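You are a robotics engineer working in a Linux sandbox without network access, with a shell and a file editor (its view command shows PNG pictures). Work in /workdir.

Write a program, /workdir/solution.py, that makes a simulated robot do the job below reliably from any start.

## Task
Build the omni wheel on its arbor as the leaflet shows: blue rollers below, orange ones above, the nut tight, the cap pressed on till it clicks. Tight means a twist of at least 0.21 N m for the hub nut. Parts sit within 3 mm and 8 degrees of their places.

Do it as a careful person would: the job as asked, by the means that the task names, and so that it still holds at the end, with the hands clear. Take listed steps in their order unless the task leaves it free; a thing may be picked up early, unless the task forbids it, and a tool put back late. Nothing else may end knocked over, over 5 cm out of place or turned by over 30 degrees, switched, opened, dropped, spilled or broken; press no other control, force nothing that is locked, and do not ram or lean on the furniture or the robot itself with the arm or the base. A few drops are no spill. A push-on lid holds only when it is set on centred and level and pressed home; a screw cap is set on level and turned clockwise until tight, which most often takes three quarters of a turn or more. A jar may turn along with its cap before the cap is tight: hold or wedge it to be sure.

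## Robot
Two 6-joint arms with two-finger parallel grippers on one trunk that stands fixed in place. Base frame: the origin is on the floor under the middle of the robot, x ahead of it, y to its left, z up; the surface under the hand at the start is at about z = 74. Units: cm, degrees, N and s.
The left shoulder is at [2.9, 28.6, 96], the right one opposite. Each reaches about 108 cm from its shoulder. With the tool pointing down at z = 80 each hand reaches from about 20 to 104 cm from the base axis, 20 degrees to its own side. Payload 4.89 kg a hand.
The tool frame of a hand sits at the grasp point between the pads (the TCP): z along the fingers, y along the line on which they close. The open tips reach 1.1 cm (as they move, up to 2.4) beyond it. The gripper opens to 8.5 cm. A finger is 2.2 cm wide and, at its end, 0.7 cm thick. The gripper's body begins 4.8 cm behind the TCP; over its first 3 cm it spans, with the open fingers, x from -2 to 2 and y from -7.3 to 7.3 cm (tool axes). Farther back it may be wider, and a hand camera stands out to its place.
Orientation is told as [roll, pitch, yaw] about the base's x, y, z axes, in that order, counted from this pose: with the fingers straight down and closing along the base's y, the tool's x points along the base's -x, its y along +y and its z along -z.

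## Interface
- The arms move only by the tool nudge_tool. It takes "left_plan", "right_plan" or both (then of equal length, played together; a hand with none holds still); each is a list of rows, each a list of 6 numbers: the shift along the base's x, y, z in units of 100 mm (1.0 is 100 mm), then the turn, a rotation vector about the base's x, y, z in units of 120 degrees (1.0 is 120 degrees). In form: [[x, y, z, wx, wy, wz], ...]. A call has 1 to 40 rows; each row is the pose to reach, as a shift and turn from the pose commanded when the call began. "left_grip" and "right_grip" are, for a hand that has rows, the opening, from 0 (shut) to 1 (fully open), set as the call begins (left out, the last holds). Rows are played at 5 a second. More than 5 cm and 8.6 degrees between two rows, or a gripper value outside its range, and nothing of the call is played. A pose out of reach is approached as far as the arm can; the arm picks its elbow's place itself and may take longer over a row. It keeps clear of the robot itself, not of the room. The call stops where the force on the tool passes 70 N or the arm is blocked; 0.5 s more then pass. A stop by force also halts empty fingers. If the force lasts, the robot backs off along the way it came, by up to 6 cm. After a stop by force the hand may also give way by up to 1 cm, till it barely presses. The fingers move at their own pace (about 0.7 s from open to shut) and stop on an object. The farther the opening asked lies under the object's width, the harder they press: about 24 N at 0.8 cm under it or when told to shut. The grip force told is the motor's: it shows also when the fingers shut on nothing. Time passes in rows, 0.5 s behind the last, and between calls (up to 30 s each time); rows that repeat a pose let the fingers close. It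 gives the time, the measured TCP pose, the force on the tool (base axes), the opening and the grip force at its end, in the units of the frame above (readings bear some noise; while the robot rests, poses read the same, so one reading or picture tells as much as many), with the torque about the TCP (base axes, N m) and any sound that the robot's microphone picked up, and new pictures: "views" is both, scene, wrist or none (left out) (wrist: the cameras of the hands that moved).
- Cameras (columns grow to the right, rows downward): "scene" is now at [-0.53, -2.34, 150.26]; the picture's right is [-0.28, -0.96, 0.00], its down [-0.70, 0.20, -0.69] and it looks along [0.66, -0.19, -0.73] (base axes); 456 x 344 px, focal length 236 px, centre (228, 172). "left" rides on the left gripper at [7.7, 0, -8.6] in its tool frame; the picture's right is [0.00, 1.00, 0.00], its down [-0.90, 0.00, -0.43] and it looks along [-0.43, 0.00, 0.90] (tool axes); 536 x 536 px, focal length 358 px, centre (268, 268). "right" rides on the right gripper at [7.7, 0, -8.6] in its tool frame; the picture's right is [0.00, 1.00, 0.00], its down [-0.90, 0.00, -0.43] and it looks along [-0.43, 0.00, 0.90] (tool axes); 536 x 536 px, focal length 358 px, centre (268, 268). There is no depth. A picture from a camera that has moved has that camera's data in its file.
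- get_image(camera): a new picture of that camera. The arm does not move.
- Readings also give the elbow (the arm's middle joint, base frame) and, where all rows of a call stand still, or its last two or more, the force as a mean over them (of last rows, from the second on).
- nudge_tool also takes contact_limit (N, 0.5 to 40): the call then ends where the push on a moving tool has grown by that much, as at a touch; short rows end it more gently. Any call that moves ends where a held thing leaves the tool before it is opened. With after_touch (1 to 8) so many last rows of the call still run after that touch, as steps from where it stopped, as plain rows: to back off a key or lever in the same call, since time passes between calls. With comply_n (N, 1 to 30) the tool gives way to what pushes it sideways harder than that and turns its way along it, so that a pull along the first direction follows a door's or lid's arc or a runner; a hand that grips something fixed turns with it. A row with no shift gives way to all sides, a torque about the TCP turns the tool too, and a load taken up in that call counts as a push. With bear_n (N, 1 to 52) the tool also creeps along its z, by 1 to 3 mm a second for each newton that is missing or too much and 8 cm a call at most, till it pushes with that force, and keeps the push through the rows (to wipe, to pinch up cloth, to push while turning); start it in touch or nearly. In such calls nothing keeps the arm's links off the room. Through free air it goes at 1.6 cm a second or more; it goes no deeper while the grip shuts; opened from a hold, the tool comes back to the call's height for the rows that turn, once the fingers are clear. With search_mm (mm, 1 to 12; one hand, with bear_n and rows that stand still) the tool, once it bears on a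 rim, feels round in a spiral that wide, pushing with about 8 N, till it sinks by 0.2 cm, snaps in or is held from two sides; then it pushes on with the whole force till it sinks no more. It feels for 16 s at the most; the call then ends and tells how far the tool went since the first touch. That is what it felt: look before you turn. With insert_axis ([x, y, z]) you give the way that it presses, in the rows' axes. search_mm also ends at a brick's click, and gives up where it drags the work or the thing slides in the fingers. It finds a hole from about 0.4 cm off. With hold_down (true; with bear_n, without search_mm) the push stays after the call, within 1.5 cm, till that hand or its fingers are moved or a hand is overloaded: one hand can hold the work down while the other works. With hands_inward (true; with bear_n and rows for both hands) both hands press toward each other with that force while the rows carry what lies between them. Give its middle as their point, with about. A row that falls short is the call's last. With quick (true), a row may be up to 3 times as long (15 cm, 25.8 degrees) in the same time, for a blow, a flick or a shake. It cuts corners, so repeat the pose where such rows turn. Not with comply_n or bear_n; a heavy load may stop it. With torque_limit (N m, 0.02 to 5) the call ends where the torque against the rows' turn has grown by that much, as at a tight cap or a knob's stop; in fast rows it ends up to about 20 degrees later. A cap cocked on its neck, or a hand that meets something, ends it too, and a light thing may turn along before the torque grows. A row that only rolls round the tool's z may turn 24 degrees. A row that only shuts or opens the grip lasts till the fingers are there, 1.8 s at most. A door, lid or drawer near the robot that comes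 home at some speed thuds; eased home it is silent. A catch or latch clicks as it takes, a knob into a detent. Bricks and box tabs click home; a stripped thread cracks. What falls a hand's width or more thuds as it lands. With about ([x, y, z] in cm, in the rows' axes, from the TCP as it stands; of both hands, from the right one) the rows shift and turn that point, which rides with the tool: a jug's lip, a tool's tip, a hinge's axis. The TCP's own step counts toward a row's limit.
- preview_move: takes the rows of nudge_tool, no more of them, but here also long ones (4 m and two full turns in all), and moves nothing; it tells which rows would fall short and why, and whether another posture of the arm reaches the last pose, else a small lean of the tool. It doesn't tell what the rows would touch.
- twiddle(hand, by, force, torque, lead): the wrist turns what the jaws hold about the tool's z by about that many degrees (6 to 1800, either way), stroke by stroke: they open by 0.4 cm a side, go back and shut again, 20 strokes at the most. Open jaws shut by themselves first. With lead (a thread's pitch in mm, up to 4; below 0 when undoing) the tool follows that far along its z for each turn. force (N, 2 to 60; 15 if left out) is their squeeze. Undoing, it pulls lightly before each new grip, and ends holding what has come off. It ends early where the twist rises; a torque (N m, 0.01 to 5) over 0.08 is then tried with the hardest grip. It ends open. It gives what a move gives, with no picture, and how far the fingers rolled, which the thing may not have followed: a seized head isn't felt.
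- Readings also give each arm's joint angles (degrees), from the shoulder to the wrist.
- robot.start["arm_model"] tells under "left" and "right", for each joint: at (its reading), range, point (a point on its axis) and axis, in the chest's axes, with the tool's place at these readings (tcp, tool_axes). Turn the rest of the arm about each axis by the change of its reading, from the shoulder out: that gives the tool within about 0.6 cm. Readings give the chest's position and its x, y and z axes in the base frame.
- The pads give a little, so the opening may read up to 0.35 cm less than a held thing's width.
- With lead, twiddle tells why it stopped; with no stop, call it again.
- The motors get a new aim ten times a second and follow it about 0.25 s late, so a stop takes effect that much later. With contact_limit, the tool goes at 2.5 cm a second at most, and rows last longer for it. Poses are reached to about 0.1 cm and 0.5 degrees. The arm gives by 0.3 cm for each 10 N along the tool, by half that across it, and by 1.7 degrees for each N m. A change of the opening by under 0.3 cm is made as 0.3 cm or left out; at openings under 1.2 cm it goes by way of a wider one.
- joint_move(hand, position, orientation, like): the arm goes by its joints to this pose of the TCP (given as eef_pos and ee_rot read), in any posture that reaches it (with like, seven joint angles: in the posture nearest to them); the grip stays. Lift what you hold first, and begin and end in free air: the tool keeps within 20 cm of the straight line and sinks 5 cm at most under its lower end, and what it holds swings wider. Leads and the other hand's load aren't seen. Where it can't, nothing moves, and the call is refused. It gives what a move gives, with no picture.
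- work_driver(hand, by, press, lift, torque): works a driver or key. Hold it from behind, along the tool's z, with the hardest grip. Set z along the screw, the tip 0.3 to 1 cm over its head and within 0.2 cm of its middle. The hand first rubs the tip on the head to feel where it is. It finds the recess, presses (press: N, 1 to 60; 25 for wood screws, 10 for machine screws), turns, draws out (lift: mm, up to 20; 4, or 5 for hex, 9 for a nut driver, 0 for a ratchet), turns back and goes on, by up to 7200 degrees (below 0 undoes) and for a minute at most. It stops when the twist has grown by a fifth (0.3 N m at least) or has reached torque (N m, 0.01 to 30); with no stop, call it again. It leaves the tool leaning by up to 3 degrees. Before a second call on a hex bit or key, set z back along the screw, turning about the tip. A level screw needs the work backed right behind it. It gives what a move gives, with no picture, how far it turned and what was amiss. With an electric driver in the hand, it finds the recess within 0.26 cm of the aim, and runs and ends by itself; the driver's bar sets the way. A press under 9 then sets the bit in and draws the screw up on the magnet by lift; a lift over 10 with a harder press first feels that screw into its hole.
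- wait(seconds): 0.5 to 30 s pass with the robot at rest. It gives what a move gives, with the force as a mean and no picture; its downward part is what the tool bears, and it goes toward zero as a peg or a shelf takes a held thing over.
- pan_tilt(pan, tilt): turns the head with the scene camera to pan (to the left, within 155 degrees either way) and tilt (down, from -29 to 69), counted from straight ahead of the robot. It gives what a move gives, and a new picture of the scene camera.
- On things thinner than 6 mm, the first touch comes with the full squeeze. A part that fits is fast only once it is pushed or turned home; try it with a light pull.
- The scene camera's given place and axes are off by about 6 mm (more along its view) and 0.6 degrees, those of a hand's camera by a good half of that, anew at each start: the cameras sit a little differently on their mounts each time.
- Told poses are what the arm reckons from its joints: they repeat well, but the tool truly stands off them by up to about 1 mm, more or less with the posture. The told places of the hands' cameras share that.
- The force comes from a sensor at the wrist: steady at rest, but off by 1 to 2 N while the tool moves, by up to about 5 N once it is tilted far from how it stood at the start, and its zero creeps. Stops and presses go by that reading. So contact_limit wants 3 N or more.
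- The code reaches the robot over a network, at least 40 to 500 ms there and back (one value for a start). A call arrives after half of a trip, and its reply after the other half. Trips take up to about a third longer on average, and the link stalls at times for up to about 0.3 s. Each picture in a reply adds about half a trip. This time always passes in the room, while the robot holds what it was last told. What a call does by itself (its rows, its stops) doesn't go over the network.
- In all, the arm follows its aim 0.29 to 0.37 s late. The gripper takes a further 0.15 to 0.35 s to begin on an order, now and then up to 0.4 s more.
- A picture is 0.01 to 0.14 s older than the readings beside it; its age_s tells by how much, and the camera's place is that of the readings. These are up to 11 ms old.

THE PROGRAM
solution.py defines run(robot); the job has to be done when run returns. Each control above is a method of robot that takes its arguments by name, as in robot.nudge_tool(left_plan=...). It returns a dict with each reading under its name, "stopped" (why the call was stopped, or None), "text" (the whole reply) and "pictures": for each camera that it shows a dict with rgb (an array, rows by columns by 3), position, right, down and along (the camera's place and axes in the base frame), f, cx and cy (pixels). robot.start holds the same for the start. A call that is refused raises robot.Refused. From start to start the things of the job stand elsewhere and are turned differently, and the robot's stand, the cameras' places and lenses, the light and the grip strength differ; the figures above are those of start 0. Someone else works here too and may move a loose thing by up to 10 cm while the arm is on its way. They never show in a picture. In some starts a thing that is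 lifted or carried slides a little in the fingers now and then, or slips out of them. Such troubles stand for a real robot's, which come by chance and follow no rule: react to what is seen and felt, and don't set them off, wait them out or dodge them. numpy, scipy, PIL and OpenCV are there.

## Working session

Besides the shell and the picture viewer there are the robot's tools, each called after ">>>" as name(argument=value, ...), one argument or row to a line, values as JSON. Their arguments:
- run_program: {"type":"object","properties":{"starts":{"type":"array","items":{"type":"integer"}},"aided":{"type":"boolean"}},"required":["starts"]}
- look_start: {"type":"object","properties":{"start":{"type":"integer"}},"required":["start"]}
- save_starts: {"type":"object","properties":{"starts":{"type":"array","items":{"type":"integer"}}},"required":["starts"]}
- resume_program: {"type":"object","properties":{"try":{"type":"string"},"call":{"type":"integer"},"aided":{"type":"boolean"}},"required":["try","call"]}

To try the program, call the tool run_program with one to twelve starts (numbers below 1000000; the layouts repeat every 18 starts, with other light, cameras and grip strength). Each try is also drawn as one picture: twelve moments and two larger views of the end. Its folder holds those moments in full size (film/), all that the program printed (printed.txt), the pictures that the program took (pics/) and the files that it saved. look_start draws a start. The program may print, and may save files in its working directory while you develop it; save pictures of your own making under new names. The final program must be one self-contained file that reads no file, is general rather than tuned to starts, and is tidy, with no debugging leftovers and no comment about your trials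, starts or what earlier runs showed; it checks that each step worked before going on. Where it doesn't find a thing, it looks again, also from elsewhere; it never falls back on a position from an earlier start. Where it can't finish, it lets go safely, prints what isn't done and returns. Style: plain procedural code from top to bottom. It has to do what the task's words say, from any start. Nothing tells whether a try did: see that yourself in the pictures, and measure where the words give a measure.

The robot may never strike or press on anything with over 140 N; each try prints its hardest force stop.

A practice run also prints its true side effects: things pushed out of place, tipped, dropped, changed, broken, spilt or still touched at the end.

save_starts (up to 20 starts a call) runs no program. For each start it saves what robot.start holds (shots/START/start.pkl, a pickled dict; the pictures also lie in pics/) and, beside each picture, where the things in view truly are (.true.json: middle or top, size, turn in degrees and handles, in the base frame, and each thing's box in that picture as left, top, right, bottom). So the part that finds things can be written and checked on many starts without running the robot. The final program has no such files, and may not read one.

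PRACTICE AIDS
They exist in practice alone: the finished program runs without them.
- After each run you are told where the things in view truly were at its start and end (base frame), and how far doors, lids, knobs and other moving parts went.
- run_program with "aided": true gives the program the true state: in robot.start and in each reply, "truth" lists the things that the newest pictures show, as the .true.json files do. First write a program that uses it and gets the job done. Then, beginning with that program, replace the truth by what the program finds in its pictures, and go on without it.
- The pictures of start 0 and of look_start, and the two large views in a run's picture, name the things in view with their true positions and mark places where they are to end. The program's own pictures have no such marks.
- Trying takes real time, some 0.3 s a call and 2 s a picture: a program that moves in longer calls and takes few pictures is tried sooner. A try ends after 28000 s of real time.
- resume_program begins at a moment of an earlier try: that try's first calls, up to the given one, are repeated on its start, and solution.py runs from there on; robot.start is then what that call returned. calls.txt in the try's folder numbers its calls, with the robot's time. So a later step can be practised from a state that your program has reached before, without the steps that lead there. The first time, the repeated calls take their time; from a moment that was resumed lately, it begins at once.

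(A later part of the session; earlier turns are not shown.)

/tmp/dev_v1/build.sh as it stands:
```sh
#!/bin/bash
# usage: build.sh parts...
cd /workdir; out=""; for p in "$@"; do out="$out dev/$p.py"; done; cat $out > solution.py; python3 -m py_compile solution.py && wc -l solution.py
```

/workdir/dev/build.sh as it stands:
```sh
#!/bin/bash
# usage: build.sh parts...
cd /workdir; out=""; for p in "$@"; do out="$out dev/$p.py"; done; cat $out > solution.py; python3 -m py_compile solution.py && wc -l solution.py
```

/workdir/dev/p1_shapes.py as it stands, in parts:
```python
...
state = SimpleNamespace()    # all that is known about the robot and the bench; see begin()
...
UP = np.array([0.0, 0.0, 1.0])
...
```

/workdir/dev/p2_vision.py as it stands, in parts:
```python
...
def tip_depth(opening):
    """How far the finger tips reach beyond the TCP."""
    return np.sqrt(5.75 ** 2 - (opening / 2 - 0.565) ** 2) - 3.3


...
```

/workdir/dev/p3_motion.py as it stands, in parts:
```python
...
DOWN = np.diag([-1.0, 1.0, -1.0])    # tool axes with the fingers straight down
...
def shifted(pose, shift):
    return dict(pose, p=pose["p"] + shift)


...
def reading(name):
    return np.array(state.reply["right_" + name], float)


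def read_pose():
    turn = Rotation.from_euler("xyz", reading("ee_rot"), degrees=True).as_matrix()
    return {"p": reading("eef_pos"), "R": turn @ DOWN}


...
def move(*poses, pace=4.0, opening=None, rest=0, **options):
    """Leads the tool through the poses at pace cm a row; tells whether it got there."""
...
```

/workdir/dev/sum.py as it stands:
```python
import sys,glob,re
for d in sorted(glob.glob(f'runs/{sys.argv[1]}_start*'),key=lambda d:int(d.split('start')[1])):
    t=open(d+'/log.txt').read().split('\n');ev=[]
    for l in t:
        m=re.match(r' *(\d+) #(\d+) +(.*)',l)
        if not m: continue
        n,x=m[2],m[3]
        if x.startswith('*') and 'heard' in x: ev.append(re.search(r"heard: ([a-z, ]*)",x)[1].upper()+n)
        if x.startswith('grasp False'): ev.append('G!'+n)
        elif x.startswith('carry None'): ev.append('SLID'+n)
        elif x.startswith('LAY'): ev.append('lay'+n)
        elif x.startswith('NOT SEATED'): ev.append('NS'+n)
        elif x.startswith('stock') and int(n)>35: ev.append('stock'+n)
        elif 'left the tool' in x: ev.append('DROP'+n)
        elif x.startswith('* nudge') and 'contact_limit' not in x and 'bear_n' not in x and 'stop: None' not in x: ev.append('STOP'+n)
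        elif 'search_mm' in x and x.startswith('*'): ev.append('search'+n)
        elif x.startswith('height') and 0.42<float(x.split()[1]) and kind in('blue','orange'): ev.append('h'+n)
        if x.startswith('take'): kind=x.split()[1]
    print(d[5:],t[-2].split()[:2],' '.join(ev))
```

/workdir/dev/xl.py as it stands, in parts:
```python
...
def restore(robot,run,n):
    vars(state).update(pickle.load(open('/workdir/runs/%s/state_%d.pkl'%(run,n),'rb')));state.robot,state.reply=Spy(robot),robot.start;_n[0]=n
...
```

>>> run_program(
  starts=[69,70,71,72,73,74,75,76,77,78,79,80],
)

```text
start 69: the program ran to its end; ended at 1031 s after 405 calls; force stops 0; side effects: none; picture: runs/027_start69/film.png
truly, at the start (base frame, cm): middle carrier middle [81.3, 4.7, 75.2], turned -5.0 degrees; wheel cover middle [73.8, -42.9, 75.0], turned 77.0 degrees; blue roller middle [51.8, -0.1, 75.2], turned -130.0 degrees; blue roller middle [53.6, -26.5, 75.2], turned -104.0 degrees; blue roller middle [55.4, -31.6, 75.4], turned -164.0 degrees; blue roller middle [60.9, -40.0, 75.7], turned 175.0 degrees; blue roller middle [51.6, -10.0, 75.2], turned -133.0 degrees; orange roller middle [63.3, -47.0, 75.2], turned -51.0 degrees; orange roller middle [66.1, -11.2, 75.2], turned -87.0 degrees; orange roller middle [66.1, -53.9, 75.1], turned 118.0 degrees; orange roller middle [50.4, -43.3, 75.2], turned 151.0 degrees; orange roller middle [52.5, -49.5, 75.2], turned -106.0 degrees; hub washer middle [51.0, -17.5, 75.5], turned -90.0 degrees; hub nut middle [51.1, -21.2, 74.7], turned -173.0 degrees; blade fuse middle [63.5, 20.0, 75.9], turned -90.0 degrees; blade fuse middle [70.5, 20.0, 75.9], turned -90.0 degrees
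truly, at the end (base frame, cm): middle carrier middle [70.5, -24.4, 79.3], turned -17.0 degrees; wheel cover middle [70.6, -24.5, 81.1], turned 55.0 degrees; blue roller middle [69.0, -20.2, 77.8], turned -161.0 degrees; blue roller middle [66.0, -24.5, 77.8], turned 91.0 degrees; blue roller middle [74.1, -21.7, 77.8], turned 127.0 degrees; orange roller middle [75.0, -24.4, 79.9], turned 91.0 degrees; orange roller middle [66.9, -27.1, 79.9], turned -53.0 degrees; orange roller middle [71.9, -28.7, 79.9], turned -161.0 degrees; orange roller middle [71.9, -20.2, 79.9], turned 163.0 degrees; orange roller middle [66.9, -21.9, 79.9], turned -125.0 degrees; hub washer middle [70.5, -24.4, 82.0], turned -22.0 degrees; hub nut middle [70.5, -24.5, 82.7], turned 74.0 degrees; hub cap middle [70.5, -24.5, 84.1], turned 79.0 degrees; lower carrier middle [70.6, -24.5, 80.1], turned -89.0 degrees; cooling fan middle [53.5, 43.5, 77.0], turned -90.0 degrees; leaflet middle [97.4, -25.2, 87.3], turned -101.0 degrees
The wheel is built: the nut is tight and the cap has clicked on.

start 70: the program ran to its end; ended at 1008 s after 386 calls; force stops 0; side effects: none; picture: runs/027_start70/film.png
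truly, at the start (base frame, cm): middle carrier middle [75.2, -0.4, 75.2], turned 31.0 degrees; wheel cover middle [74.1, -30.5, 75.0], turned -19.0 degrees; blue roller middle [49.2, -16.1, 75.2], turned -23.0 degrees; blue roller middle [64.7, 8.8, 75.2], turned -99.0 degrees; blue roller middle [74.3, 12.5, 75.2], turned -22.0 degrees; blue roller middle [64.5, -0.7, 75.2], turned -96.0 degrees; blue roller middle [59.8, -13.2, 75.2], turned -169.0 degrees; orange roller middle [53.9, -36.4, 75.2], turned 140.0 degrees; orange roller middle [52.7, 4.8, 75.2], turned 141.0 degrees; orange roller middle [65.8, -41.2, 75.2], turned -141.0 degrees; orange roller middle [56.5, -43.3, 75.2], turned 39.0 degrees; orange roller middle [58.7, -22.0, 75.7], turned -90.0 degrees; hub washer middle [51.0, -7.5, 75.5], turned -90.0 degrees; hub nut middle [48.8, -26.4, 74.7], turned -175.0 degrees; hub cap middle [48.4, -1.9, 74.9], turned -170.0 degrees; lower carrier middle [70.6, -14.5, 80.1], turned -90.0 degrees
truly, at the end (base frame, cm): middle carrier middle [70.5, -14.4, 79.3], turned 56.0 degrees; wheel cover middle [70.5, -14.6, 81.1], turned -16.0 degrees; blue roller middle [69.2, -18.8, 77.8], turned 164.0 degrees; blue roller middle [74.1, -11.8, 77.8], turned -52.0 degrees; blue roller middle [66.0, -14.6, 77.8], turned -88.0 degrees; blue roller middle [74.2, -17.0, 77.8], turned -125.0 degrees; orange roller middle [72.0, -18.7, 79.9], turned -161.0 degrees; orange roller middle [66.8, -12.0, 79.9], turned -124.0 degrees; orange roller middle [71.7, -10.1, 79.9], turned 163.0 degrees; orange roller middle [67.0, -17.2, 79.9], turned -52.0 degrees; orange roller middle [75.0, -14.3, 79.9], turned 92.0 degrees; hub washer middle [70.5, -14.5, 82.0], turned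 -89.0 degrees; hub nut middle [70.5, -14.5, 82.7], turned 164.0 degrees; hub cap middle [70.5, -14.4, 84.2], turned -171.0 degrees; lower carrier middle [70.6, -14.5, 80.1], turned -88.0 degrees; leaflet middle [97.9, -11.0, 87.3], turned -86.0 degrees
The wheel is built: the nut is tight and the cap has clicked on.

start 71: the program ran to its end; ended at 949 s after 338 calls; force stops 0; side effects: none; picture: runs/027_start71/film.png
truly, at the start (base frame, cm): middle carrier middle [88.2, 8.8, 75.2], turned 75.0 degrees; wheel cover middle [74.7, -40.7, 75.0], turned -51.0 degrees; blue roller middle [56.2, -25.5, 75.2], turned 155.0 degrees; blue roller middle [82.0, -9.4, 75.2], turned -177.0 degrees; blue roller middle [72.7, 6.7, 75.2], turned -64.0 degrees; blue roller middle [73.9, -2.8, 75.2], turned -62.0 degrees; blue roller middle [54.6, 4.3, 75.2], turned 148.0 degrees; orange roller middle [68.0, -19.8, 75.2], turned -31.0 degrees; orange roller middle [83.1, -29.2, 75.2], turned -86.0 degrees; orange roller middle [70.7, -28.2, 75.2], turned -2.0 degrees; orange roller middle [56.2, -43.8, 75.2], turned 45.0 degrees; hub washer middle [56.0, -12.5, 75.5], turned -90.0 degrees; hub nut middle [71.1, -9.8, 74.7], turned 101.0 degrees; hub cap middle [55.7, -30.3, 74.9], turned 103.0 degrees; blade fuse middle [68.5, 25.0, 75.9], turned -90.0 degrees; network module middle [61.5, 31.5, 75.8], turned -90.0 degrees
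truly, at the end (base frame, cm): middle carrier middle [75.5, -19.4, 79.3], turned 53.0 degrees; wheel cover middle [75.5, -19.5, 81.1], turned -19.0 degrees; blue roller middle [79.2, -16.8, 77.8], turned 125.0 degrees; blue roller middle [74.0, -23.7, 77.8], turned -19.0 degrees; blue roller middle [79.1, -22.2, 77.8], turned 53.0 degrees; blue roller middle [71.0, -19.4, 77.8], turned -91.0 degrees; orange roller middle [80.0, -19.5, 79.9], turned 89.0 degrees; orange roller middle [71.9, -16.7, 79.9], turned 53.0 degrees; orange roller middle [71.8, -22.0, 79.9], turned -55.0 degrees; orange roller middle [76.8, -23.7, 79.9], turned 17.0 degrees; orange roller middle [77.0, -15.1, 79.9], turned -19.0 degrees; hub washer middle [75.5, -19.4, 82.0], turned -92.0 degrees; hub nut middle [75.5, -19.5, 82.7], turned 112.0 degrees; hub cap middle [75.5, -19.5, 84.1], turned 103.0 degrees; lower carrier middle [75.6, -19.5, 80.1], turned -91.0 degrees; leaflet middle [99.3, -24.6, 87.3], turned -92.0 degrees
The wheel is built: the nut is tight and the cap has clicked on.

start 72: the program ran to its end; ended at 902 s after 333 calls; force stops 0; side effects: none; picture: runs/027_start72/film.png
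truly, at the start (base frame, cm): middle carrier middle [81.4, -0.4, 75.2], turned 121.0 degrees; wheel cover middle [83.1, -37.2, 75.0], turned -131.0 degrees; blue roller middle [62.7, -12.6, 75.2], turned 166.0 degrees; blue roller middle [89.7, -16.1, 75.2], turned -9.0 degrees; blue roller middle [69.0, -1.0, 75.9], turned 0.0 degrees; blue roller middle [62.0, 7.4, 75.2], turned -153.0 degrees; blue roller middle [86.7, -26.5, 75.2], turned -12.0 degrees; orange roller middle [61.1, 1.5, 75.2], turned -115.0 degrees; orange roller middle [59.1, -33.3, 75.2], turned 90.0 degrees; orange roller middle [61.8, -40.0, 75.2], turned -112.0 degrees; orange roller middle [69.7, -17.3, 75.7], turned 177.0 degrees; hub washer middle [61.0, -7.5, 75.5], turned -90.0 degrees; hub nut middle [57.3, -9.3, 74.7], turned 85.0 degrees; hub cap middle [61.1, -18.0, 74.9], turned 113.0 degrees; blade fuse middle [73.5, 30.0, 75.9], turned -90.0 degrees; network module middle [66.5, 36.5, 75.8], turned -90.0 degrees
truly, at the end (base frame, cm): middle carrier middle [80.5, -14.4, 79.3], turned 128.0 degrees; wheel cover middle [80.5, -14.3, 81.1], turned -160.0 degrees; blue roller middle [78.9, -10.2, 77.8], turned 20.0 degrees; blue roller middle [84.1, -11.7, 77.8], turned -52.0 degrees; blue roller middle [79.2, -18.8, 77.8], turned 164.0 degrees; blue roller middle [76.0, -14.6, 77.8], turned -88.0 degrees; orange roller middle [81.7, -10.1, 79.9], turned 164.0 degrees; orange roller middle [76.9, -17.1, 79.9], turned -52.0 degrees; orange roller middle [85.0, -14.2, 79.9], turned -88.0 degrees; orange roller middle [76.8, -11.9, 79.9], turned -124.0 degrees; orange roller middle [82.0, -18.6, 79.9], turned -160.0 degrees; hub washer middle [80.5, -14.4, 82.0], turned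 -88.0 degrees; hub nut middle [80.5, -14.5, 82.7], turned 58.0 degrees; hub cap middle [80.5, -14.5, 84.1], turned 112.0 degrees; lower carrier middle [80.6, -14.5, 80.1], turned -88.0 degrees; network module middle [66.5, 36.5, 75.8], turned -90.0 degrees
The wheel is built: the nut is tight and the cap has clicked on.

start 73: the program ran to its end; ended at 898 s after 345 calls; force stops 0; side effects: none; picture: runs/027_start73/film.png
truly, at the start (base frame, cm): middle carrier middle [83.1, -9.5, 75.2], turned -32.0 degrees; wheel cover middle [85.2, -49.7, 75.0], turned 179.0 degrees; blue roller middle [79.6, 1.8, 75.2], turned 34.0 degrees; blue roller middle [58.7, -10.3, 75.2], turned 97.0 degrees; blue roller middle [89.0, -34.7, 75.2], turned 138.0 degrees; blue roller middle [78.9, -34.9, 75.2], turned -172.0 degrees; blue roller middle [66.8, -53.1, 75.2], turned 137.0 degrees; orange roller middle [61.7, -23.8, 75.2], turned 146.0 degrees; orange roller middle [61.2, -33.2, 75.2], turned 111.0 degrees; orange roller middle [68.6, -28.3, 75.7], turned 144.0 degrees; orange roller middle [62.1, -47.1, 75.2], turned -37.0 degrees; orange roller middle [60.4, -41.6, 75.2], turned -2.0 degrees; hub washer middle [61.0, -17.5, 75.5], turned -90.0 degrees; hub nut middle [89.1, -22.1, 74.7], turned -7.0 degrees; hub cap middle [76.2, -41.4, 74.9], turned -105.0 degrees; blade fuse middle [73.5, 20.0, 75.9], turned -90.0 degrees
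truly, at the end (base frame, cm): middle carrier middle [80.5, -24.5, 79.3], turned -18.0 degrees; wheel cover middle [80.5, -24.4, 81.1], turned -162.0 degrees; blue roller middle [84.1, -21.8, 77.8], turned -54.0 degrees; blue roller middle [79.2, -28.7, 77.8], turned 162.0 degrees; blue roller middle [79.1, -20.2, 77.8], turned -161.0 degrees; blue roller middle [84.2, -27.1, 77.8], turned -125.0 degrees; blue roller middle [76.0, -24.5, 77.8], turned -89.0 degrees; orange roller middle [76.8, -21.9, 79.9], turned -125.0 degrees; orange roller middle [82.0, -28.8, 79.9], turned -161.0 degrees; orange roller middle [85.0, -24.5, 79.9], turned -89.0 degrees; orange roller middle [76.9, -27.1, 79.9], turned -54.0 degrees; orange roller middle [81.9, -20.2, 79.9], turned -18.0 degrees; hub washer middle [80.6, -24.5, 82.0], turned -90.0 degrees; hub nut middle [80.5, -24.5, 82.7], turned -23.0 degrees; hub cap middle [80.5, -24.5, 84.1], turned -106.0 degrees; lower carrier middle [80.6, -24.5, 80.1], turned -90.0 degrees
The wheel is built: the nut is tight and the cap has clicked on.

start 74: the program ran to its end; ended at 1032 s after 360 calls; force stops 0; side effects: none; picture: runs/027_start74/film.png
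truly, at the start (base frame, cm): middle carrier middle [87.8, 12.3, 75.2], turned 74.0 degrees; wheel cover middle [85.2, -37.1, 75.0], turned 17.0 degrees; blue roller middle [61.1, 3.7, 75.2], turned 159.0 degrees; blue roller middle [77.1, -23.8, 75.2], turned 17.0 degrees; blue roller middle [59.8, -26.7, 75.2], turned 39.0 degrees; blue roller middle [56.6, -36.7, 75.2], turned -123.0 degrees; blue roller middle [62.2, -14.1, 75.2], turned -100.0 degrees; orange roller middle [56.6, -2.0, 75.2], turned 102.0 degrees; orange roller middle [85.6, -1.2, 75.2], turned 173.0 degrees; orange roller middle [72.1, -44.3, 75.0], turned -10.0 degrees; orange roller middle [69.3, -11.8, 75.7], turned -41.0 degrees; orange roller middle [75.8, -38.1, 75.2], turned -96.0 degrees; hub washer middle [61.0, -7.5, 75.5], turned -90.0 degrees; hub nut middle [78.9, 1.5, 74.7], turned -41.0 degrees; hub cap middle [90.4, -23.3, 74.9], turned 134.0 degrees; blade fuse middle [73.5, 30.0, 75.9], turned -90.0 degrees
truly, at the end (base frame, cm): middle carrier middle [80.5, -14.4, 79.3], turned 55.0 degrees; wheel cover middle [80.5, -14.5, 81.1], turned -17.0 degrees; blue roller middle [84.1, -11.8, 77.8], turned 127.0 degrees; blue roller middle [76.0, -14.5, 77.8], turned -88.0 degrees; blue roller middle [79.3, -18.8, 77.8], turned 163.0 degrees; orange roller middle [76.9, -11.9, 79.9], turned -124.0 degrees; orange roller middle [81.8, -10.1, 79.9], turned 164.0 degrees; orange roller middle [82.0, -18.6, 79.9], turned 19.0 degrees; orange roller middle [85.0, -14.3, 79.9], turned -89.0 degrees; orange roller middle [77.0, -17.2, 79.9], turned 127.0 degrees; hub washer middle [80.6, -14.4, 82.0], turned -89.0 degrees; hub nut middle [80.5, -14.5, 82.7], turned -63.0 degrees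; hub cap middle [80.5, -14.5, 84.1], turned 133.0 degrees; lower carrier middle [80.6, -14.5, 80.1], turned -88.0 degrees; leaflet middle [105.5, -19.4, 87.3], turned -94.0 degrees; cooling fan middle [63.5, 53.5, 77.0], turned -90.0 degrees
The wheel is built: the nut is tight and the cap has clicked on.

start 75: the program ran to its end; ended at 1182 s after 382 calls; force stops 0; side effects: none; picture: runs/027_start75/film.png
truly, at the start (base frame, cm): middle carrier middle [82.6, 3.4, 75.2], turned -72.0 degrees; wheel cover middle [83.1, -46.8, 75.0], turned 13.0 degrees; blue roller middle [61.4, -27.3, 75.2], turned 32.0 degrees; blue roller middle [61.9, -9.7, 75.2], turned -53.0 degrees; blue roller middle [78.6, -11.5, 75.2], turned -5.0 degrees; blue roller middle [80.8, -35.9, 75.2], turned 128.0 degrees; blue roller middle [62.4, -0.7, 75.2], turned -168.0 degrees; orange roller middle [65.0, -44.5, 75.2], turned 107.0 degrees; orange roller middle [61.1, -37.8, 75.2], turned 3.0 degrees; orange roller middle [72.5, -40.3, 75.4], turned 26.0 degrees; orange roller middle [58.0, -49.5, 75.2], turned 175.0 degrees; orange roller middle [64.8, -50.7, 75.2], turned 134.0 degrees; hub washer middle [61.0, -17.5, 75.5], turned -90.0 degrees; hub nut middle [89.9, -29.1, 74.7], turned 166.0 degrees; hub cap middle [86.3, -36.5, 74.9], turned 47.0 degrees; lower carrier middle [80.6, -24.5, 80.1], turned -90.0 degrees
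truly, at the end (base frame, cm): middle carrier middle [80.5, -24.5, 79.3], turned -89.0 degrees; wheel cover middle [80.5, -24.6, 81.1], turned -17.0 degrees; blue roller middle [76.1, -24.5, 77.8], turned -89.0 degrees; blue roller middle [84.2, -27.1, 77.8], turned 55.0 degrees; blue roller middle [84.1, -21.7, 77.8], turned -53.0 degrees; blue roller middle [79.0, -20.3, 77.8], turned -161.0 degrees; orange roller middle [85.0, -24.4, 79.9], turned 91.0 degrees; orange roller middle [81.8, -20.2, 79.9], turned -17.0 degrees; orange roller middle [82.0, -28.7, 79.9], turned 19.0 degrees; orange roller middle [76.8, -22.0, 79.9], turned -125.0 degrees; orange roller middle [76.9, -27.3, 79.9], turned 127.0 degrees; hub washer middle [80.5, -24.5, 82.0], turned -90.0 degrees; hub nut middle [80.5, -24.5, 82.7], turned 129.0 degrees; hub cap middle [80.5, -24.5, 84.2], turned 47.0 degrees; lower carrier middle [80.6, -24.5, 80.1], turned -89.0 degrees; leaflet middle [106.0, -14.4, 87.3], turned -84.0 degrees
The wheel is built: the nut is tight and the cap has clicked on.

start 76: the program ran to its end; ended at 918 s after 333 calls; force stops 0; side effects: none; picture: runs/027_start76/film.png
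truly, at the start (base frame, cm): middle carrier middle [88.8, 14.2, 75.2], turned 159.0 degrees; wheel cover middle [79.7, -43.1, 75.0], turned 89.0 degrees; blue roller middle [61.1, -16.5, 75.2], turned 92.0 degrees; blue roller middle [71.4, 13.8, 75.2], turned -26.0 degrees; blue roller middle [60.7, -2.0, 75.2], turned 178.0 degrees; blue roller middle [87.4, 4.0, 75.2], turned -171.0 degrees; blue roller middle [61.1, 3.3, 75.2], turned -174.0 degrees; orange roller middle [82.8, -1.7, 75.2], turned 53.0 degrees; orange roller middle [60.9, -33.1, 75.2], turned 15.0 degrees; orange roller middle [90.3, -19.0, 75.2], turned -143.0 degrees; orange roller middle [69.8, -14.9, 75.2], turned 160.0 degrees; orange roller middle [87.8, -31.7, 75.2], turned 146.0 degrees; hub washer middle [61.0, -7.5, 75.5], turned -90.0 degrees; hub nut middle [80.1, -26.0, 74.7], turned 19.0 degrees; hub cap middle [77.8, -4.1, 74.9], turned -48.0 degrees; network module middle [66.5, 36.5, 75.8], turned -90.0 degrees
truly, at the end (base frame, cm): middle carrier middle [80.5, -14.5, 79.3], turned 128.0 degrees; wheel cover middle [80.5, -14.6, 81.1], turned -16.0 degrees; blue roller middle [76.0, -14.7, 77.8], turned -88.0 degrees; blue roller middle [84.1, -11.8, 77.8], turned 127.0 degrees; blue roller middle [84.2, -17.0, 77.8], turned -125.0 degrees; blue roller middle [79.0, -10.2, 77.8], turned -160.0 degrees; orange roller middle [77.0, -17.2, 79.9], turned -52.0 degrees; orange roller middle [81.7, -10.2, 79.9], turned -16.0 degrees; orange roller middle [85.0, -14.3, 79.9], turned 92.0 degrees; orange roller middle [82.0, -18.7, 79.9], turned -160.0 degrees; orange roller middle [76.8, -11.9, 79.9], turned -124.0 degrees; hub washer middle [80.5, -14.5, 82.0], turned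 -89.0 degrees; hub nut middle [80.5, -14.5, 82.7], turned -2.0 degrees; hub cap middle [80.5, -14.5, 84.1], turned -64.0 degrees; lower carrier middle [80.6, -14.5, 80.1], turned -88.0 degrees; leaflet middle [108.2, -18.1, 87.3], turned -97.0 degrees
The wheel is built: the nut is tight and the cap has clicked on.

start 77: the program ran to its end; ended at 962 s after 333 calls; force stops 0; side effects: none; picture: runs/027_start77/film.png
truly, at the start (base frame, cm): middle carrier middle [84.8, -10.2, 75.2], turned 175.0 degrees; wheel cover middle [85.7, -39.1, 75.0], turned 159.0 degrees; blue roller middle [63.7, -26.6, 75.2], turned 91.0 degrees; blue roller middle [59.4, -7.7, 75.2], turned -146.0 degrees; blue roller middle [75.3, -9.1, 75.2], turned -78.0 degrees; blue roller middle [80.5, -0.3, 75.2], turned 139.0 degrees; blue roller middle [59.0, -27.0, 75.2], turned 6.0 degrees; orange roller middle [60.7, -50.5, 75.2], turned 158.0 degrees; orange roller middle [89.6, -25.1, 75.2], turned -159.0 degrees; orange roller middle [75.1, -38.8, 75.2], turned 120.0 degrees; orange roller middle [61.7, -40.0, 75.2], turned 105.0 degrees; orange roller middle [80.7, -52.7, 75.2], turned 115.0 degrees; hub washer middle [61.0, -17.5, 75.5], turned -90.0 degrees; hub nut middle [60.7, -1.0, 74.7], turned 148.0 degrees; hub cap middle [60.8, -33.8, 74.9], turned -110.0 degrees; blade fuse middle [73.5, 20.0, 75.9], turned -90.0 degrees
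truly, at the end (base frame, cm): middle carrier middle [80.5, -24.5, 79.3], turned -160.0 degrees; wheel cover middle [80.6, -24.4, 81.1], turned 127.0 degrees; blue roller middle [84.2, -27.0, 77.8], turned 55.0 degrees; blue roller middle [79.0, -20.3, 77.8], turned -160.0 degrees; blue roller middle [79.2, -28.8, 77.8], turned -16.0 degrees; blue roller middle [76.0, -24.6, 77.8], turned -88.0 degrees; blue roller middle [84.1, -21.8, 77.8], turned -52.0 degrees; orange roller middle [76.8, -22.1, 79.9], turned -124.0 degrees; orange roller middle [81.8, -20.2, 79.9], turned 164.0 degrees; orange roller middle [77.0, -27.3, 79.9], turned 127.0 degrees; orange roller middle [82.0, -28.7, 79.9], turned -161.0 degrees; orange roller middle [85.0, -24.5, 79.9], turned 92.0 degrees; hub washer middle [80.5, -24.5, 82.0], turned -89.0 degrees; hub nut middle [80.5, -24.5, 82.7], turned 129.0 degrees; hub cap middle [80.5, -24.5, 84.1], turned -110.0 degrees; lower carrier middle [80.6, -24.5, 80.1], turned -88.0 degrees
The wheel is built: the nut is tight and the cap has clicked on.

start 78: the program ran to its end; ended at 902 s after 350 calls; force stops 0; side effects: none; picture: runs/027_start78/film.png
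truly, at the start (base frame, cm): middle carrier middle [82.7, 7.6, 75.2], turned -30.0 degrees; wheel cover middle [84.4, -32.9, 75.0], turned -100.0 degrees; blue roller middle [57.0, 4.3, 75.2], turned -4.0 degrees; blue roller middle [62.9, -1.1, 75.2], turned -122.0 degrees; blue roller middle [63.3, -19.2, 75.2], turned 100.0 degrees; blue roller middle [89.5, -7.7, 75.2], turned -67.0 degrees; blue roller middle [61.4, -39.3, 75.2], turned 62.0 degrees; orange roller middle [60.9, -26.0, 75.2], turned -17.0 degrees; orange roller middle [74.5, -26.6, 75.2], turned 32.0 degrees; orange roller middle [58.5, -15.7, 75.2], turned 80.0 degrees; orange roller middle [75.4, -35.2, 75.2], turned -92.0 degrees; hub washer middle [61.0, -7.5, 75.5], turned -90.0 degrees; hub nut middle [68.5, 13.8, 74.7], turned 95.0 degrees; hub cap middle [89.5, -18.1, 74.9], turned -54.0 degrees; network module middle [66.5, 36.5, 75.8], turned -90.0 degrees; blade fuse middle [73.5, 30.0, 75.9], turned -90.0 degrees
truly, at the end (base frame, cm): middle carrier middle [80.5, -14.5, 79.3], turned -17.0 degrees; wheel cover middle [80.4, -14.5, 81.1], turned -89.0 degrees; blue roller middle [84.1, -11.8, 77.8], turned -53.0 degrees; blue roller middle [79.0, -10.3, 77.8], turned -161.0 degrees; blue roller middle [76.0, -14.7, 77.8], turned 91.0 degrees; orange roller middle [81.8, -10.2, 79.9], turned -17.0 degrees; orange roller middle [85.0, -14.4, 79.9], turned 91.0 degrees; orange roller middle [77.0, -17.3, 79.9], turned -53.0 degrees; orange roller middle [76.8, -12.0, 79.9], turned 56.0 degrees; orange roller middle [82.0, -18.8, 79.9], turned 19.0 degrees; hub washer middle [80.6, -14.5, 82.0], turned -89.0 degrees; hub nut middle [80.5, -14.5, 82.7], turned 70.0 degrees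; hub cap middle [80.5, -14.5, 84.1], turned -69.0 degrees; lower carrier middle [80.6, -14.5, 80.1], turned -89.0 degrees; leaflet middle [106.4, -8.7, 87.3], turned -100.0 degrees; cooling fan middle [63.5, 53.5, 77.0], turned -90.0 degrees
The wheel is built: the nut is tight and the cap has clicked on.

start 79: the program ran to its end; ended at 952 s after 345 calls; force stops 0; side effects: none; picture: runs/027_start79/film.png
truly, at the start (base frame, cm): middle carrier middle [77.5, 7.0, 75.2], turned 126.0 degrees; wheel cover middle [79.0, -39.3, 75.0], turned 14.0 degrees; blue roller middle [55.3, -20.4, 75.2], turned 38.0 degrees; blue roller middle [57.6, 11.6, 75.2], turned 157.0 degrees; blue roller middle [85.0, -18.7, 75.2], turned -3.0 degrees; blue roller middle [70.7, -4.1, 75.2], turned 170.0 degrees; blue roller middle [64.2, 13.8, 75.2], turned 68.0 degrees; orange roller middle [82.6, -26.5, 75.2], turned 142.0 degrees; orange roller middle [58.7, 3.3, 75.2], turned 106.0 degrees; orange roller middle [55.9, -35.2, 75.2], turned 9.0 degrees; orange roller middle [67.9, -30.5, 75.3], turned -20.0 degrees; orange roller middle [54.2, -28.5, 75.2], turned 178.0 degrees; hub washer middle [56.0, -7.5, 75.5], turned -90.0 degrees; hub nut middle [59.1, -2.8, 74.7], turned -130.0 degrees; hub cap middle [83.1, -4.7, 74.9], turned 33.0 degrees; blade fuse middle [68.5, 30.0, 75.9], turned -90.0 degrees
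truly, at the end (base frame, cm): middle carrier middle [75.5, -14.5, 79.3], turned 127.0 degrees; wheel cover middle [75.5, -14.6, 81.1], turned -17.0 degrees; blue roller middle [71.0, -14.6, 77.8], turned 92.0 degrees; blue roller middle [74.0, -10.3, 77.8], turned -161.0 degrees; blue roller middle [79.2, -17.0, 77.8], turned 56.0 degrees; orange roller middle [71.9, -17.2, 79.9], turned 127.0 degrees; orange roller middle [77.0, -18.7, 79.9], turned 20.0 degrees; orange roller middle [71.8, -11.9, 79.9], turned 56.0 degrees; orange roller middle [79.9, -14.3, 79.9], turned 92.0 degrees; orange roller middle [76.7, -10.2, 79.9], turned 163.0 degrees; hub washer middle [75.5, -14.4, 82.0], turned -89.0 degrees; hub nut middle [75.5, -14.5, 82.7], turned -161.0 degrees; hub cap middle [75.5, -14.5, 84.1], turned 30.0 degrees; lower carrier middle [75.6, -14.5, 80.1], turned -88.0 degrees; processor module middle [68.0, 36.5, 75.8], turned -90.0 degrees; network module middle [61.5, 36.5, 75.8], turned -90.0 degrees
The wheel is built: the nut is tight and the cap has clicked on.

start 80: the program ran to its end; ended at 1023 s after 375 calls; force stops 0; side effects: none; picture: runs/027_start80/film.png
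truly, at the start (base frame, cm): middle carrier middle [81.2, 2.3, 75.2], turned -17.0 degrees; wheel cover middle [84.0, -42.9, 75.0], turned -117.0 degrees; blue roller middle [81.1, -9.4, 75.2], turned -34.0 degrees; blue roller middle [57.6, -21.3, 75.2], turned 97.0 degrees; blue roller middle [58.3, 0.4, 75.2], turned 44.0 degrees; blue roller middle [89.7, -30.3, 75.2], turned 81.0 degrees; blue roller middle [70.3, -18.5, 75.2], turned 173.0 degrees; orange roller middle [70.4, -12.8, 75.7], turned -153.0 degrees; orange roller middle [63.7, -23.3, 75.2], turned -27.0 degrees; orange roller middle [73.6, -42.0, 75.2], turned 73.0 degrees; orange roller middle [54.9, -31.0, 75.0], turned 104.0 degrees; orange roller middle [60.9, -40.3, 75.2], turned 159.0 degrees; hub washer middle [61.0, -12.5, 75.5], turned -90.0 degrees; hub nut middle [89.3, -23.5, 74.7], turned -79.0 degrees; hub cap middle [84.2, -30.0, 74.9], turned -144.0 degrees; blade fuse middle [73.5, 25.0, 75.9], turned -90.0 degrees
truly, at the end (base frame, cm): middle carrier middle [80.5, -19.5, 79.3], turned -17.0 degrees; wheel cover middle [80.4, -19.5, 81.1], turned -89.0 degrees; blue roller middle [79.0, -15.3, 77.8], turned 20.0 degrees; blue roller middle [79.2, -23.8, 77.8], turned -16.0 degrees; blue roller middle [84.1, -16.8, 77.8], turned -52.0 degrees; blue roller middle [76.0, -19.6, 77.8], turned -88.0 degrees; blue roller middle [84.2, -22.1, 77.8], turned -125.0 degrees; orange roller middle [85.0, -19.3, 79.9], turned 91.0 degrees; orange roller middle [76.8, -17.0, 79.9], turned 55.0 degrees; orange roller middle [82.0, -23.7, 79.9], turned 20.0 degrees; orange roller middle [77.0, -22.2, 79.9], turned 127.0 degrees; orange roller middle [81.8, -15.2, 79.9], turned 164.0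 degrees; hub washer middle [80.5, -19.5, 82.0], turned -88.0 degrees; hub nut middle [80.5, -19.5, 82.7], turned -42.0 degrees; hub cap middle [80.5, -19.5, 84.1], turned -157.0 degrees; lower carrier middle [80.6, -19.5, 80.1], turned -88.0 degrees
The wheel is built: the nut is tight and the cap has clicked on.
```

```bash
cd /workdir; python3 dev/sum.py 027; for s in 70 75 71; do echo == $s; tail -14 runs/027_start$s/log.txt | cut -c1-330; done
```

```text
027_start69 ['1526', '#403'] lay84 lay110 DROP202 lay202 stock215 lay227 THUD236 DROP236 SLID237 stock250 lay276 SNAP403
027_start70 ['1399', '#384'] lay70 lay96 lay122 stock159 lay220 lay260 SNAP375
027_start71 ['1375', '#336'] stock103 lay212 SNAP336
027_start72 ['1343', '#331'] lay42 lay193 SNAP331
027_start73 ['1271', '#343'] lay70 lay207 lay279 SNAP343
027_start74 ['1414', '#358'] lay70 lay165 lay208 lay234 SNAP358
027_start75 ['1954', '#380'] lay153 lay193 lay219 stock267 search280 search283 search306 SNAP371
027_start76 ['1352', '#331'] lay70 lay110 SNAP331
027_start77 ['1343', '#331'] lay98 lay207 SNAP331
027_start78 ['1273', '#348'] lay42 lay110 stock196 SNAP348
027_start79 ['1358', '#343'] lay98 lay193 lay219 SNAP343
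027_start80 ['1434', '#373'] stock61 lay102 lay197 lay223 lay249 SNAP373
== 70
1341 #362 take cap [48.38 -1.99 74.77] ax [-0.007 -0.002  1.   ] yaw -0.0 s0.68 n60 | [48.37 -1.99 76.86] yaw -0 lean [ 0. -0.] o3.2 m0.50 c0.00
1349 #366   fit2 cap [48.42 -2.02 74.84] ax [-0.065 -0.013  0.998] yaw 0.1 s0.74 n89 settled True
1349 #366   follow cap [48.41 -2.02 74.87] ax [-0.  0.  1.] yaw 0.1 s0.71 n52 d [-0.01 -0.   -0.  ]
1356 #370   follow cap [48.46 -2.06 74.87] ax [-0.  0.  1.] yaw 0.1 s0.68 n37 d [ 0.05 -0.04 -0.  ]
1356 #370 grasp True [48.41 -2.02 76.96] yaw 0 lean [-0. -0.] o3.2 m0.50 c0.00 open 1.79 held cap [-0.05 -0.04  2.12] ax [-0.004 -0.002 -1.   ] yaw -179.9 s0.68 n37
1363 #372   outline [0.4 0.6]
1363 #372 carry cover [ 70.53 -14.54  81.9 ] ax [0.    0.001 1.   ] yaw 37.6 s0.80 n340 d [0.067 0.016 0.003] 1.75
1370 #374   * nudge_tool {'contact_limit': 3} stop: stopped in row 11 (right hand): the force on the tool changed by as much as was asked; the commanded pose now  [] F [0.1, 0.7, 1.6] T [-0.11, 0.04, 0.0] o 1.79
1370 #374   height 0.09 lat [-0.04  0.04]
1373 #375   * nudge_tool {'right_grip': 0.29294117647058826} stop: None ['heard: snap'] F [0.1, 0.2, 0.4] T [-0.04, 0.02, -0.01] o 2.48
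1388 #382 SEATED cap [ 70.5  -14.51  84.12] ax [-0.04   0.01   0.999] yaw 37.6 s0.79 n126 [-0.01  0.04  0.1 ]
1388 #382 dump
1399 #384   * nudge_tool {'bear_n': 35} stop: None [] F [-8.4, -2.7, 34.1] T [-0.13, 0.27, -0.01] o 0.0
1399 #384      ["right joints allow a turn about the tool's z of: [160.0, -180.0]"]
== 75
1891 #358 take cap [ 86.17 -36.48  74.81] ax [-0.007 -0.003  1.   ] yaw 0.0 s0.69 n96 | [ 86.16 -36.49  76.9 ] yaw 0 lean [ 0. -0.] o3.2 m0.50 c0.00
1898 #362   fit2 cap [ 86.2  -36.53  74.84] ax [-0.052  0.025  0.998] yaw 0.0 s0.87 n86 settled True
1898 #362   follow cap [ 86.21 -36.53  74.88] ax [-0.  0.  1.] yaw 0.0 s0.92 n50 d [ 0.01 -0.   -0.  ]
1908 #366   follow cap [ 86.22 -36.55  74.88] ax [-0.  0.  1.] yaw 0.0 s0.58 n36 d [ 0.01 -0.02 -0.  ]
1908 #366 grasp True [ 86.21 -36.53  76.97] yaw 0 lean [-0. -0.] o3.2 m0.50 c0.00 open 1.8 held cap [ 0.02 -0.04  2.12] ax [ 0.001 -0.003 -1.   ] yaw 179.8 s0.58 n36
1913 #368   outline [-0.  0.]
1913 #368 carry cover [ 80.44 -24.56  81.91] ax [ 0.002 -0.     1.   ] yaw 37.2 s0.81 n332 d [ 0.067 -0.021  0.001] 1.46
1921 #370   * nudge_tool {'contact_limit': 3} stop: stopped in row 11 (right hand): the force on the tool changed by as much as was asked; the commanded pose now  [] F [-0.1, -0.2, 1.7] T [0.03, 0.0, 0.01] o 1.8
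1921 #370   height 0.12 lat [ 0.04 -0.02]
1924 #371   * nudge_tool {'right_grip': 0.29411764705882354} stop: None ['heard: snap'] F [0.2, -0.5, 0.6] T [0.07, 0.02, 0.01] o 2.49
1943 #378 SEATED cap [ 80.4  -24.53  84.15] ax [-0.042  0.01   0.999] yaw 37.3 s0.88 n123 [-0.01  0.05  0.11]
1943 #378 dump
1954 #380   * nudge_tool {'bear_n': 35} stop: None [] F [-7.5, -2.0, 34.8] T [0.05, 0.31, 0.01] o 0.0
1954 #380      ["right joints allow a turn about the tool's z of: [170.0, -170.0]"]
== 71
1308 #314 dump
1308 #314 take cap [ 55.62 -30.35  74.92] ax [-0.024  0.     1.   ] yaw 0.1 s0.72 n57 | [ 55.57 -30.35  77.01] yaw 0 lean [-0. -1.] o3.2 m0.50 c0.00
1319 #318   fit2 cap [ 55.68 -30.38  74.81] ax [-0.056  0.017  0.998] yaw 0.0 s0.87 n86 settled True
1319 #318   follow cap [ 55.62 -30.4   74.93] ax [-0.  0.  1.] yaw 0.0 s0.69 n51 d [-0.06 -0.01 -0.  ]
1327 #322   follow cap [ 55.71 -30.38  74.93] ax [-0.  0.  1.] yaw 0.0 s0.53 n34 d [ 0.09  0.02 -0.  ]
1327 #322 grasp True [ 55.62 -30.4   77.02] yaw 0 lean [-0. -0.] o3.2 m0.50 c0.00 open 1.76 held cap [-0.04 -0.01  2.06] ax [-0.004  0.003 -1.   ] yaw -179.9 s0.53 n34
1333 #324   outline [-0.1  0.1]
1333 #324 carry cover [ 75.5  -19.51  81.96] ax [-0.001 -0.001  1.   ] yaw 34.6 s0.79 n340 d [-0.004 -0.028  0.003] -1.44
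1341 #326   * nudge_tool {'contact_limit': 3} stop: stopped in row 11 (right hand): the force on the tool changed by as much as was asked; the commanded pose now  [] F [0.3, -0.7, 0.2] T [0.11, 0.01, 0.01] o 1.76
1341 #326   height 0.11 lat [0.03 0.02]
1362 #334 SEATED cap [ 75.45 -19.52  84.18] ax [-0.038  0.018  0.999] yaw 34.6 s0.72 n123 [-0.05  0.01  0.09]
1362 #334 dump
1375 #336   * nudge_tool {'bear_n': 35} stop: None ['heard: snap'] F [-7.9, -3.8, 34.0] T [0.19, 0.29, 0.0] o 0.0
1375 #336      ["right joints allow a turn about the tool's z of: [160.0, -180.0]", 'heard: snap']
```

```bash
cd /workdir; ls runs/027_start70; tail -12 runs/027_start70/calls.txt | cut -c1-260; for d in runs/022_start* runs/025_start* runs/027_start*; do echo "$d: $(grep -o -E "#[0-9]+ +\* [a-z_]+ \{[^}]*\} stop: [^[]{0,30}[^[]*\['heard: (snap|pop|click)[a-z, ]*'\] F \[[^]]*\]" $d/log.txt | sed -e 's/stop: .*\[.heard/ heard/' | tr '\n' '|' | cut -c1-250)"; done
```

```text
Q.pkl
calls.txt
film
film.png
log.txt
pics
printed.txt
solution.py
state_110.pkl
state_136.pkl
state_142.pkl
state_180.pkl
state_194.pkl
state_208.pkl
state_234.pkl
state_248.pkl
state_274.pkl
state_280.pkl
state_30.pkl
state_300.pkl
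state_320.pkl
state_362.pkl
state_382.pkl
state_44.pkl
state_58.pkl
state_84.pkl
375 980.3 s nudge_tool
376 982.2 s nudge_tool
377 987.6 s nudge_tool
378 987.8 s get_image
379 992.2 s nudge_tool
380 992.3 s get_image
381 996.7 s nudge_tool
382 996.8 s get_image
383 1001.9 s nudge_tool
384 1004.9 s nudge_tool
385 1006.4 s nudge_tool
386 1007.7 s nudge_tool
runs/022_start41: #313   * nudge_tool {'bear_n': 35}  heard: snap'] F [-5.2, -5.4, 35.1]|
runs/022_start46: #324   * nudge_tool {'bear_n': 35}  heard: snap'] F [-6.7, -5.6, 35.4]|#325   * nudge_tool {'right_grip': 0.2882352941176471}  heard: pop'] F [-0.2, -0.5, -0.5]|
runs/022_start47: #357   * nudge_tool {'bear_n': 35}  heard: snap'] F [-3.9, -0.1, 36.0]|
runs/022_start48: 
runs/022_start49: #390   * nudge_tool {'bear_n': 35}  heard: snap'] F [-5.5, -3.4, 34.4]|
runs/022_start50: #310   * nudge_tool {'bear_n': 35}  heard: snap'] F [-5.8, -0.4, 34.2]|
runs/022_start51: #346   * nudge_tool {'bear_n': 35}  heard: snap'] F [-5.4, -2.5, 32.0]|
runs/022_start52: #349   * nudge_tool {'bear_n': 35}  heard: snap'] F [-7.5, -2.9, 33.8]|
runs/022_start53: #322   * nudge_tool {'bear_n': 35}  heard: snap'] F [-4.6, -3.0, 34.4]|
runs/022_start54: #357   * nudge_tool {'bear_n': 35}  heard: snap'] F [-5.3, -2.8, 33.6]|
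runs/022_start55: #380   * nudge_tool {'bear_n': 35}  heard: snap'] F [-5.4, -0.7, 35.0]|
runs/022_start56: #397   * nudge_tool {'bear_n': 35}  heard: snap'] F [-5.6, -2.8, 35.7]|
runs/025_start57: #363   * nudge_tool {'bear_n': 35}  heard: snap'] F [-7.6, -1.2, 35.2]|
runs/025_start58: #360   * nudge_tool {'bear_n': 35}  heard: snap'] F [-7.4, -2.2, 34.8]|
runs/025_start59: #356   * nudge_tool {'bear_n': 35}  heard: snap'] F [-7.6, -1.9, 34.8]|
runs/025_start60: #334   * nudge_tool {'bear_n': 35}  heard: snap'] F [-8.5, -2.3, 34.7]|
runs/025_start61: #366   * nudge_tool {'bear_n': 35}  heard: snap'] F [-8.2, -3.7, 35.1]|
runs/025_start62: #389   * nudge_tool {'bear_n': 35}  heard: snap'] F [-8.3, -2.6, 34.5]|
runs/025_start63: #385   * nudge_tool {'bear_n': 35}  heard: snap'] F [-8.5, -2.9, 33.8]|
runs/025_start64: #346   * nudge_tool {'bear_n': 35}  heard: snap'] F [-8.9, -1.6, 35.4]|
runs/025_start65: #391   * nudge_tool {'contact_limit': 3}  heard: snap'] F [2.9, 0.4, 1.8]|
runs/025_start66: #378   * nudge_tool {'bear_n': 10}  heard: snap'] F [2.9, -2.3, 9.1]|
runs/025_start67: 
runs/025_start68: #336   * nudge_tool {'bear_n': 10}  heard: snap'] F [0.8, -1.2, 8.3]|
runs/027_start69: #403   * nudge_tool {'bear_n': 35}  heard: snap'] F [-8.0, -2.5, 33.5]|
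runs/027_start70: #375   * nudge_tool {'right_grip': 0.29294117647058826}  heard: snap'] F [0.1, 0.2, 0.4]|
runs/027_start71: #336   * nudge_tool {'bear_n': 35}  heard: snap'] F [-7.9, -3.8, 34.0]|
runs/027_start72: #331   * nudge_tool {'bear_n': 35}  heard: snap'] F [-6.9, -2.4, 34.8]|
runs/027_start73: #343   * nudge_tool {'bear_n': 35}  heard: snap'] F [-7.1, -1.4, 34.5]|
runs/027_start74: #358   * nudge_tool {'bear_n': 35}  heard: snap'] F [-7.5, -2.2, 34.3]|
runs/027_start75: #371   * nudge_tool {'right_grip': 0.29411764705882354}  heard: snap'] F [0.2, -0.5, 0.6]|
runs/027_start76: #331   * nudge_tool {'bear_n': 35}  heard: snap'] F [-8.0, -3.1, 36.0]|
runs/027_start77: #331   * nudge_tool {'bear_n': 35}  heard: snap'] F [-8.1, -1.1, 35.9]|
runs/027_start78: #348   * nudge_tool {'bear_n': 35}  heard: snap'] F [-8.8, -3.6, 34.6]|
runs/027_start79: #343   * nudge_tool {'bear_n': 35}  heard: snap'] F [-8.7, -2.9, 34.9]|
runs/027_start80: #373   * nudge_tool {'bear_n': 35}  heard: snap'] F [-8.9, -1.8, 35.3]|
```

```bash
cd /workdir; ls runs | sed 's/_start.*//' | uniq -c | tr '\n' ' '; ls runs/025_start57; ls runs/023* runs/024* -d; cat runs/027_start70/printed.txt | tail -5
```

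```text
      1 002       1 003       1 004       1 005       1 006       1 007       1 008       1 009       1 010      12 011       1 012       1 013       8 014      12 015       3 016       2 017       4 018      12 019       1 020       6 021      12 022       4 023       2 024      12 025       4 026      12 027 Q.pkl
calls.txt
film
film.png
log.txt
pics
printed.txt
solution.py
state_103.pkl
state_117.pkl
state_123.pkl
state_144.pkl
state_158.pkl
state_184.pkl
state_198.pkl
state_224.pkl
state_250.pkl
state_256.pkl
state_279.pkl
state_299.pkl
state_30.pkl
state_341.pkl
state_361.pkl
state_44.pkl
state_58.pkl
state_72.pkl
runs/023_start46
runs/023_start48
runs/023_start52
runs/023_start55
runs/024_start52
runs/024_start55
The wheel is built: the nut is tight and the cap has clicked on.
```

```bash
cd /workdir; cat > dev/x11.py <<'EOF'

def run(robot):
    import glob,os
    here=np.array(robot.start['right_eef_pos'])
    for name,n in (('027_start70',382),('027_start75',378),('027_start71',334)):
        restore(robot,name,n)
        if np.linalg.norm((state.built[-1]['p']-here)[:2])<2.5: break
    print(name,state.built[-1]['p'],here)
    state.tool=read_pose();cap=state.built[-1]
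    g={'p':cap['p']+UP*(tip_depth(1.8)-0.35),'R':DOWN}
    move(shifted(g,4*UP),opening=3.4);move(g,pace=0.5,rest=2)
    move(g,rest=5,opening=0)
    print('grip',reading('opening'),reading('contact_force'))
    for k in range(1,12):
        move(shifted(g,0.1*k*UP),rest=2)
        print(k,reading('eef_pos')[2],reading('contact_force'),re.findall('heard:.*',state.reply['text']))
EOF
dev/build.sh p1_shapes p2_vision p3_motion p4_survey p5_handle p6_build xc xl x11; tail -1 runs/027_start75/calls.txt runs/027_start71/calls.txt 2>/dev/null || for s in 75 71; do tail -1 runs/027_start$s/calls.txt; done
```

```text
1370 solution.py
382 1181.8 s nudge_tool
338 948.6 s nudge_tool
```

>>> resume_program(
  try="027_start70",
  call=386,
)

```text
start 70: the program ran to its end; ended at 1030 s after 14 calls; force stops 0; side effects: omni cap is still touched; picture: runs/028_start70/film.png
truly, at the start (base frame, cm): middle carrier middle [75.2, -0.4, 75.2], turned 31.0 degrees; wheel cover middle [74.1, -30.5, 75.0], turned -19.0 degrees; blue roller middle [49.2, -16.1, 75.2], turned -23.0 degrees; blue roller middle [64.7, 8.8, 75.2], turned -99.0 degrees; blue roller middle [74.3, 12.5, 75.2], turned -22.0 degrees; blue roller middle [64.5, -0.7, 75.2], turned -96.0 degrees; blue roller middle [59.8, -13.2, 75.2], turned -169.0 degrees; orange roller middle [53.9, -36.4, 75.2], turned 140.0 degrees; orange roller middle [52.7, 4.8, 75.2], turned 141.0 degrees; orange roller middle [65.8, -41.2, 75.2], turned -141.0 degrees; orange roller middle [56.5, -43.3, 75.2], turned 39.0 degrees; orange roller middle [58.7, -22.0, 75.7], turned -90.0 degrees; hub washer middle [51.0, -7.5, 75.5], turned -90.0 degrees; hub nut middle [48.8, -26.4, 74.7], turned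 -175.0 degrees; hub cap middle [48.4, -1.9, 74.9], turned -170.0 degrees; lower carrier middle [70.6, -14.5, 80.1], turned -90.0 degrees
truly, at the end (base frame, cm): middle carrier middle [70.6, -14.5, 80.3], turned 56.0 degrees; wheel cover middle [70.5, -14.6, 82.1], turned -16.0 degrees; blue roller middle [69.2, -18.8, 78.9], turned 164.0 degrees; blue roller middle [74.1, -11.8, 78.9], turned -52.0 degrees; blue roller middle [66.0, -14.6, 78.9], turned -88.0 degrees; blue roller middle [74.3, -17.1, 78.9], turned -125.0 degrees; orange roller middle [72.1, -18.7, 81.0], turned -161.0 degrees; orange roller middle [66.8, -12.0, 81.0], turned -124.0 degrees; orange roller middle [71.8, -10.2, 81.0], turned 163.0 degrees; orange roller middle [67.1, -17.3, 81.0], turned -52.0 degrees; orange roller middle [75.0, -14.3, 80.9], turned 92.0 degrees; hub washer middle [70.5, -14.5, 83.0], turned -89.0 degrees; hub nut middle [70.6, -14.5, 83.7], turned 164.0 degrees; hub cap middle [70.5, -14.5, 85.2], turned -171.0 degrees; lower carrier middle [70.6, -14.5, 81.1], turned -88.0 degrees; leaflet middle [97.9, -11.0, 87.3], turned -86.0 degrees
027_start70 [ 70.502 -14.509  84.025] [ 70.4  -14.55  97.56]
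grip 1.77 [-0.5  0.6  0.9]
1 86.14 [-0.4  0.4  0.6] []
2 86.25 [-0.4  0.3 -0.7] []
3 86.33 [ 0.   0.9 -3.1] []
4 86.44 [-0.5  0.6 -3.9] []
5 86.56 [-0.6  0.6 -3.5] []
6 86.65 [-0.5  0.5 -3.4] []
7 86.73 [-0.5  0.3 -3.3] []
8 86.87 [-0.2  0.4 -3.2] []
9 86.92 [-0.1  0.5 -3.5] []
10 87.08 [-0.1  0.4 -3.7] []
11 87.14 [-0.1  0.1 -3.6] []
```

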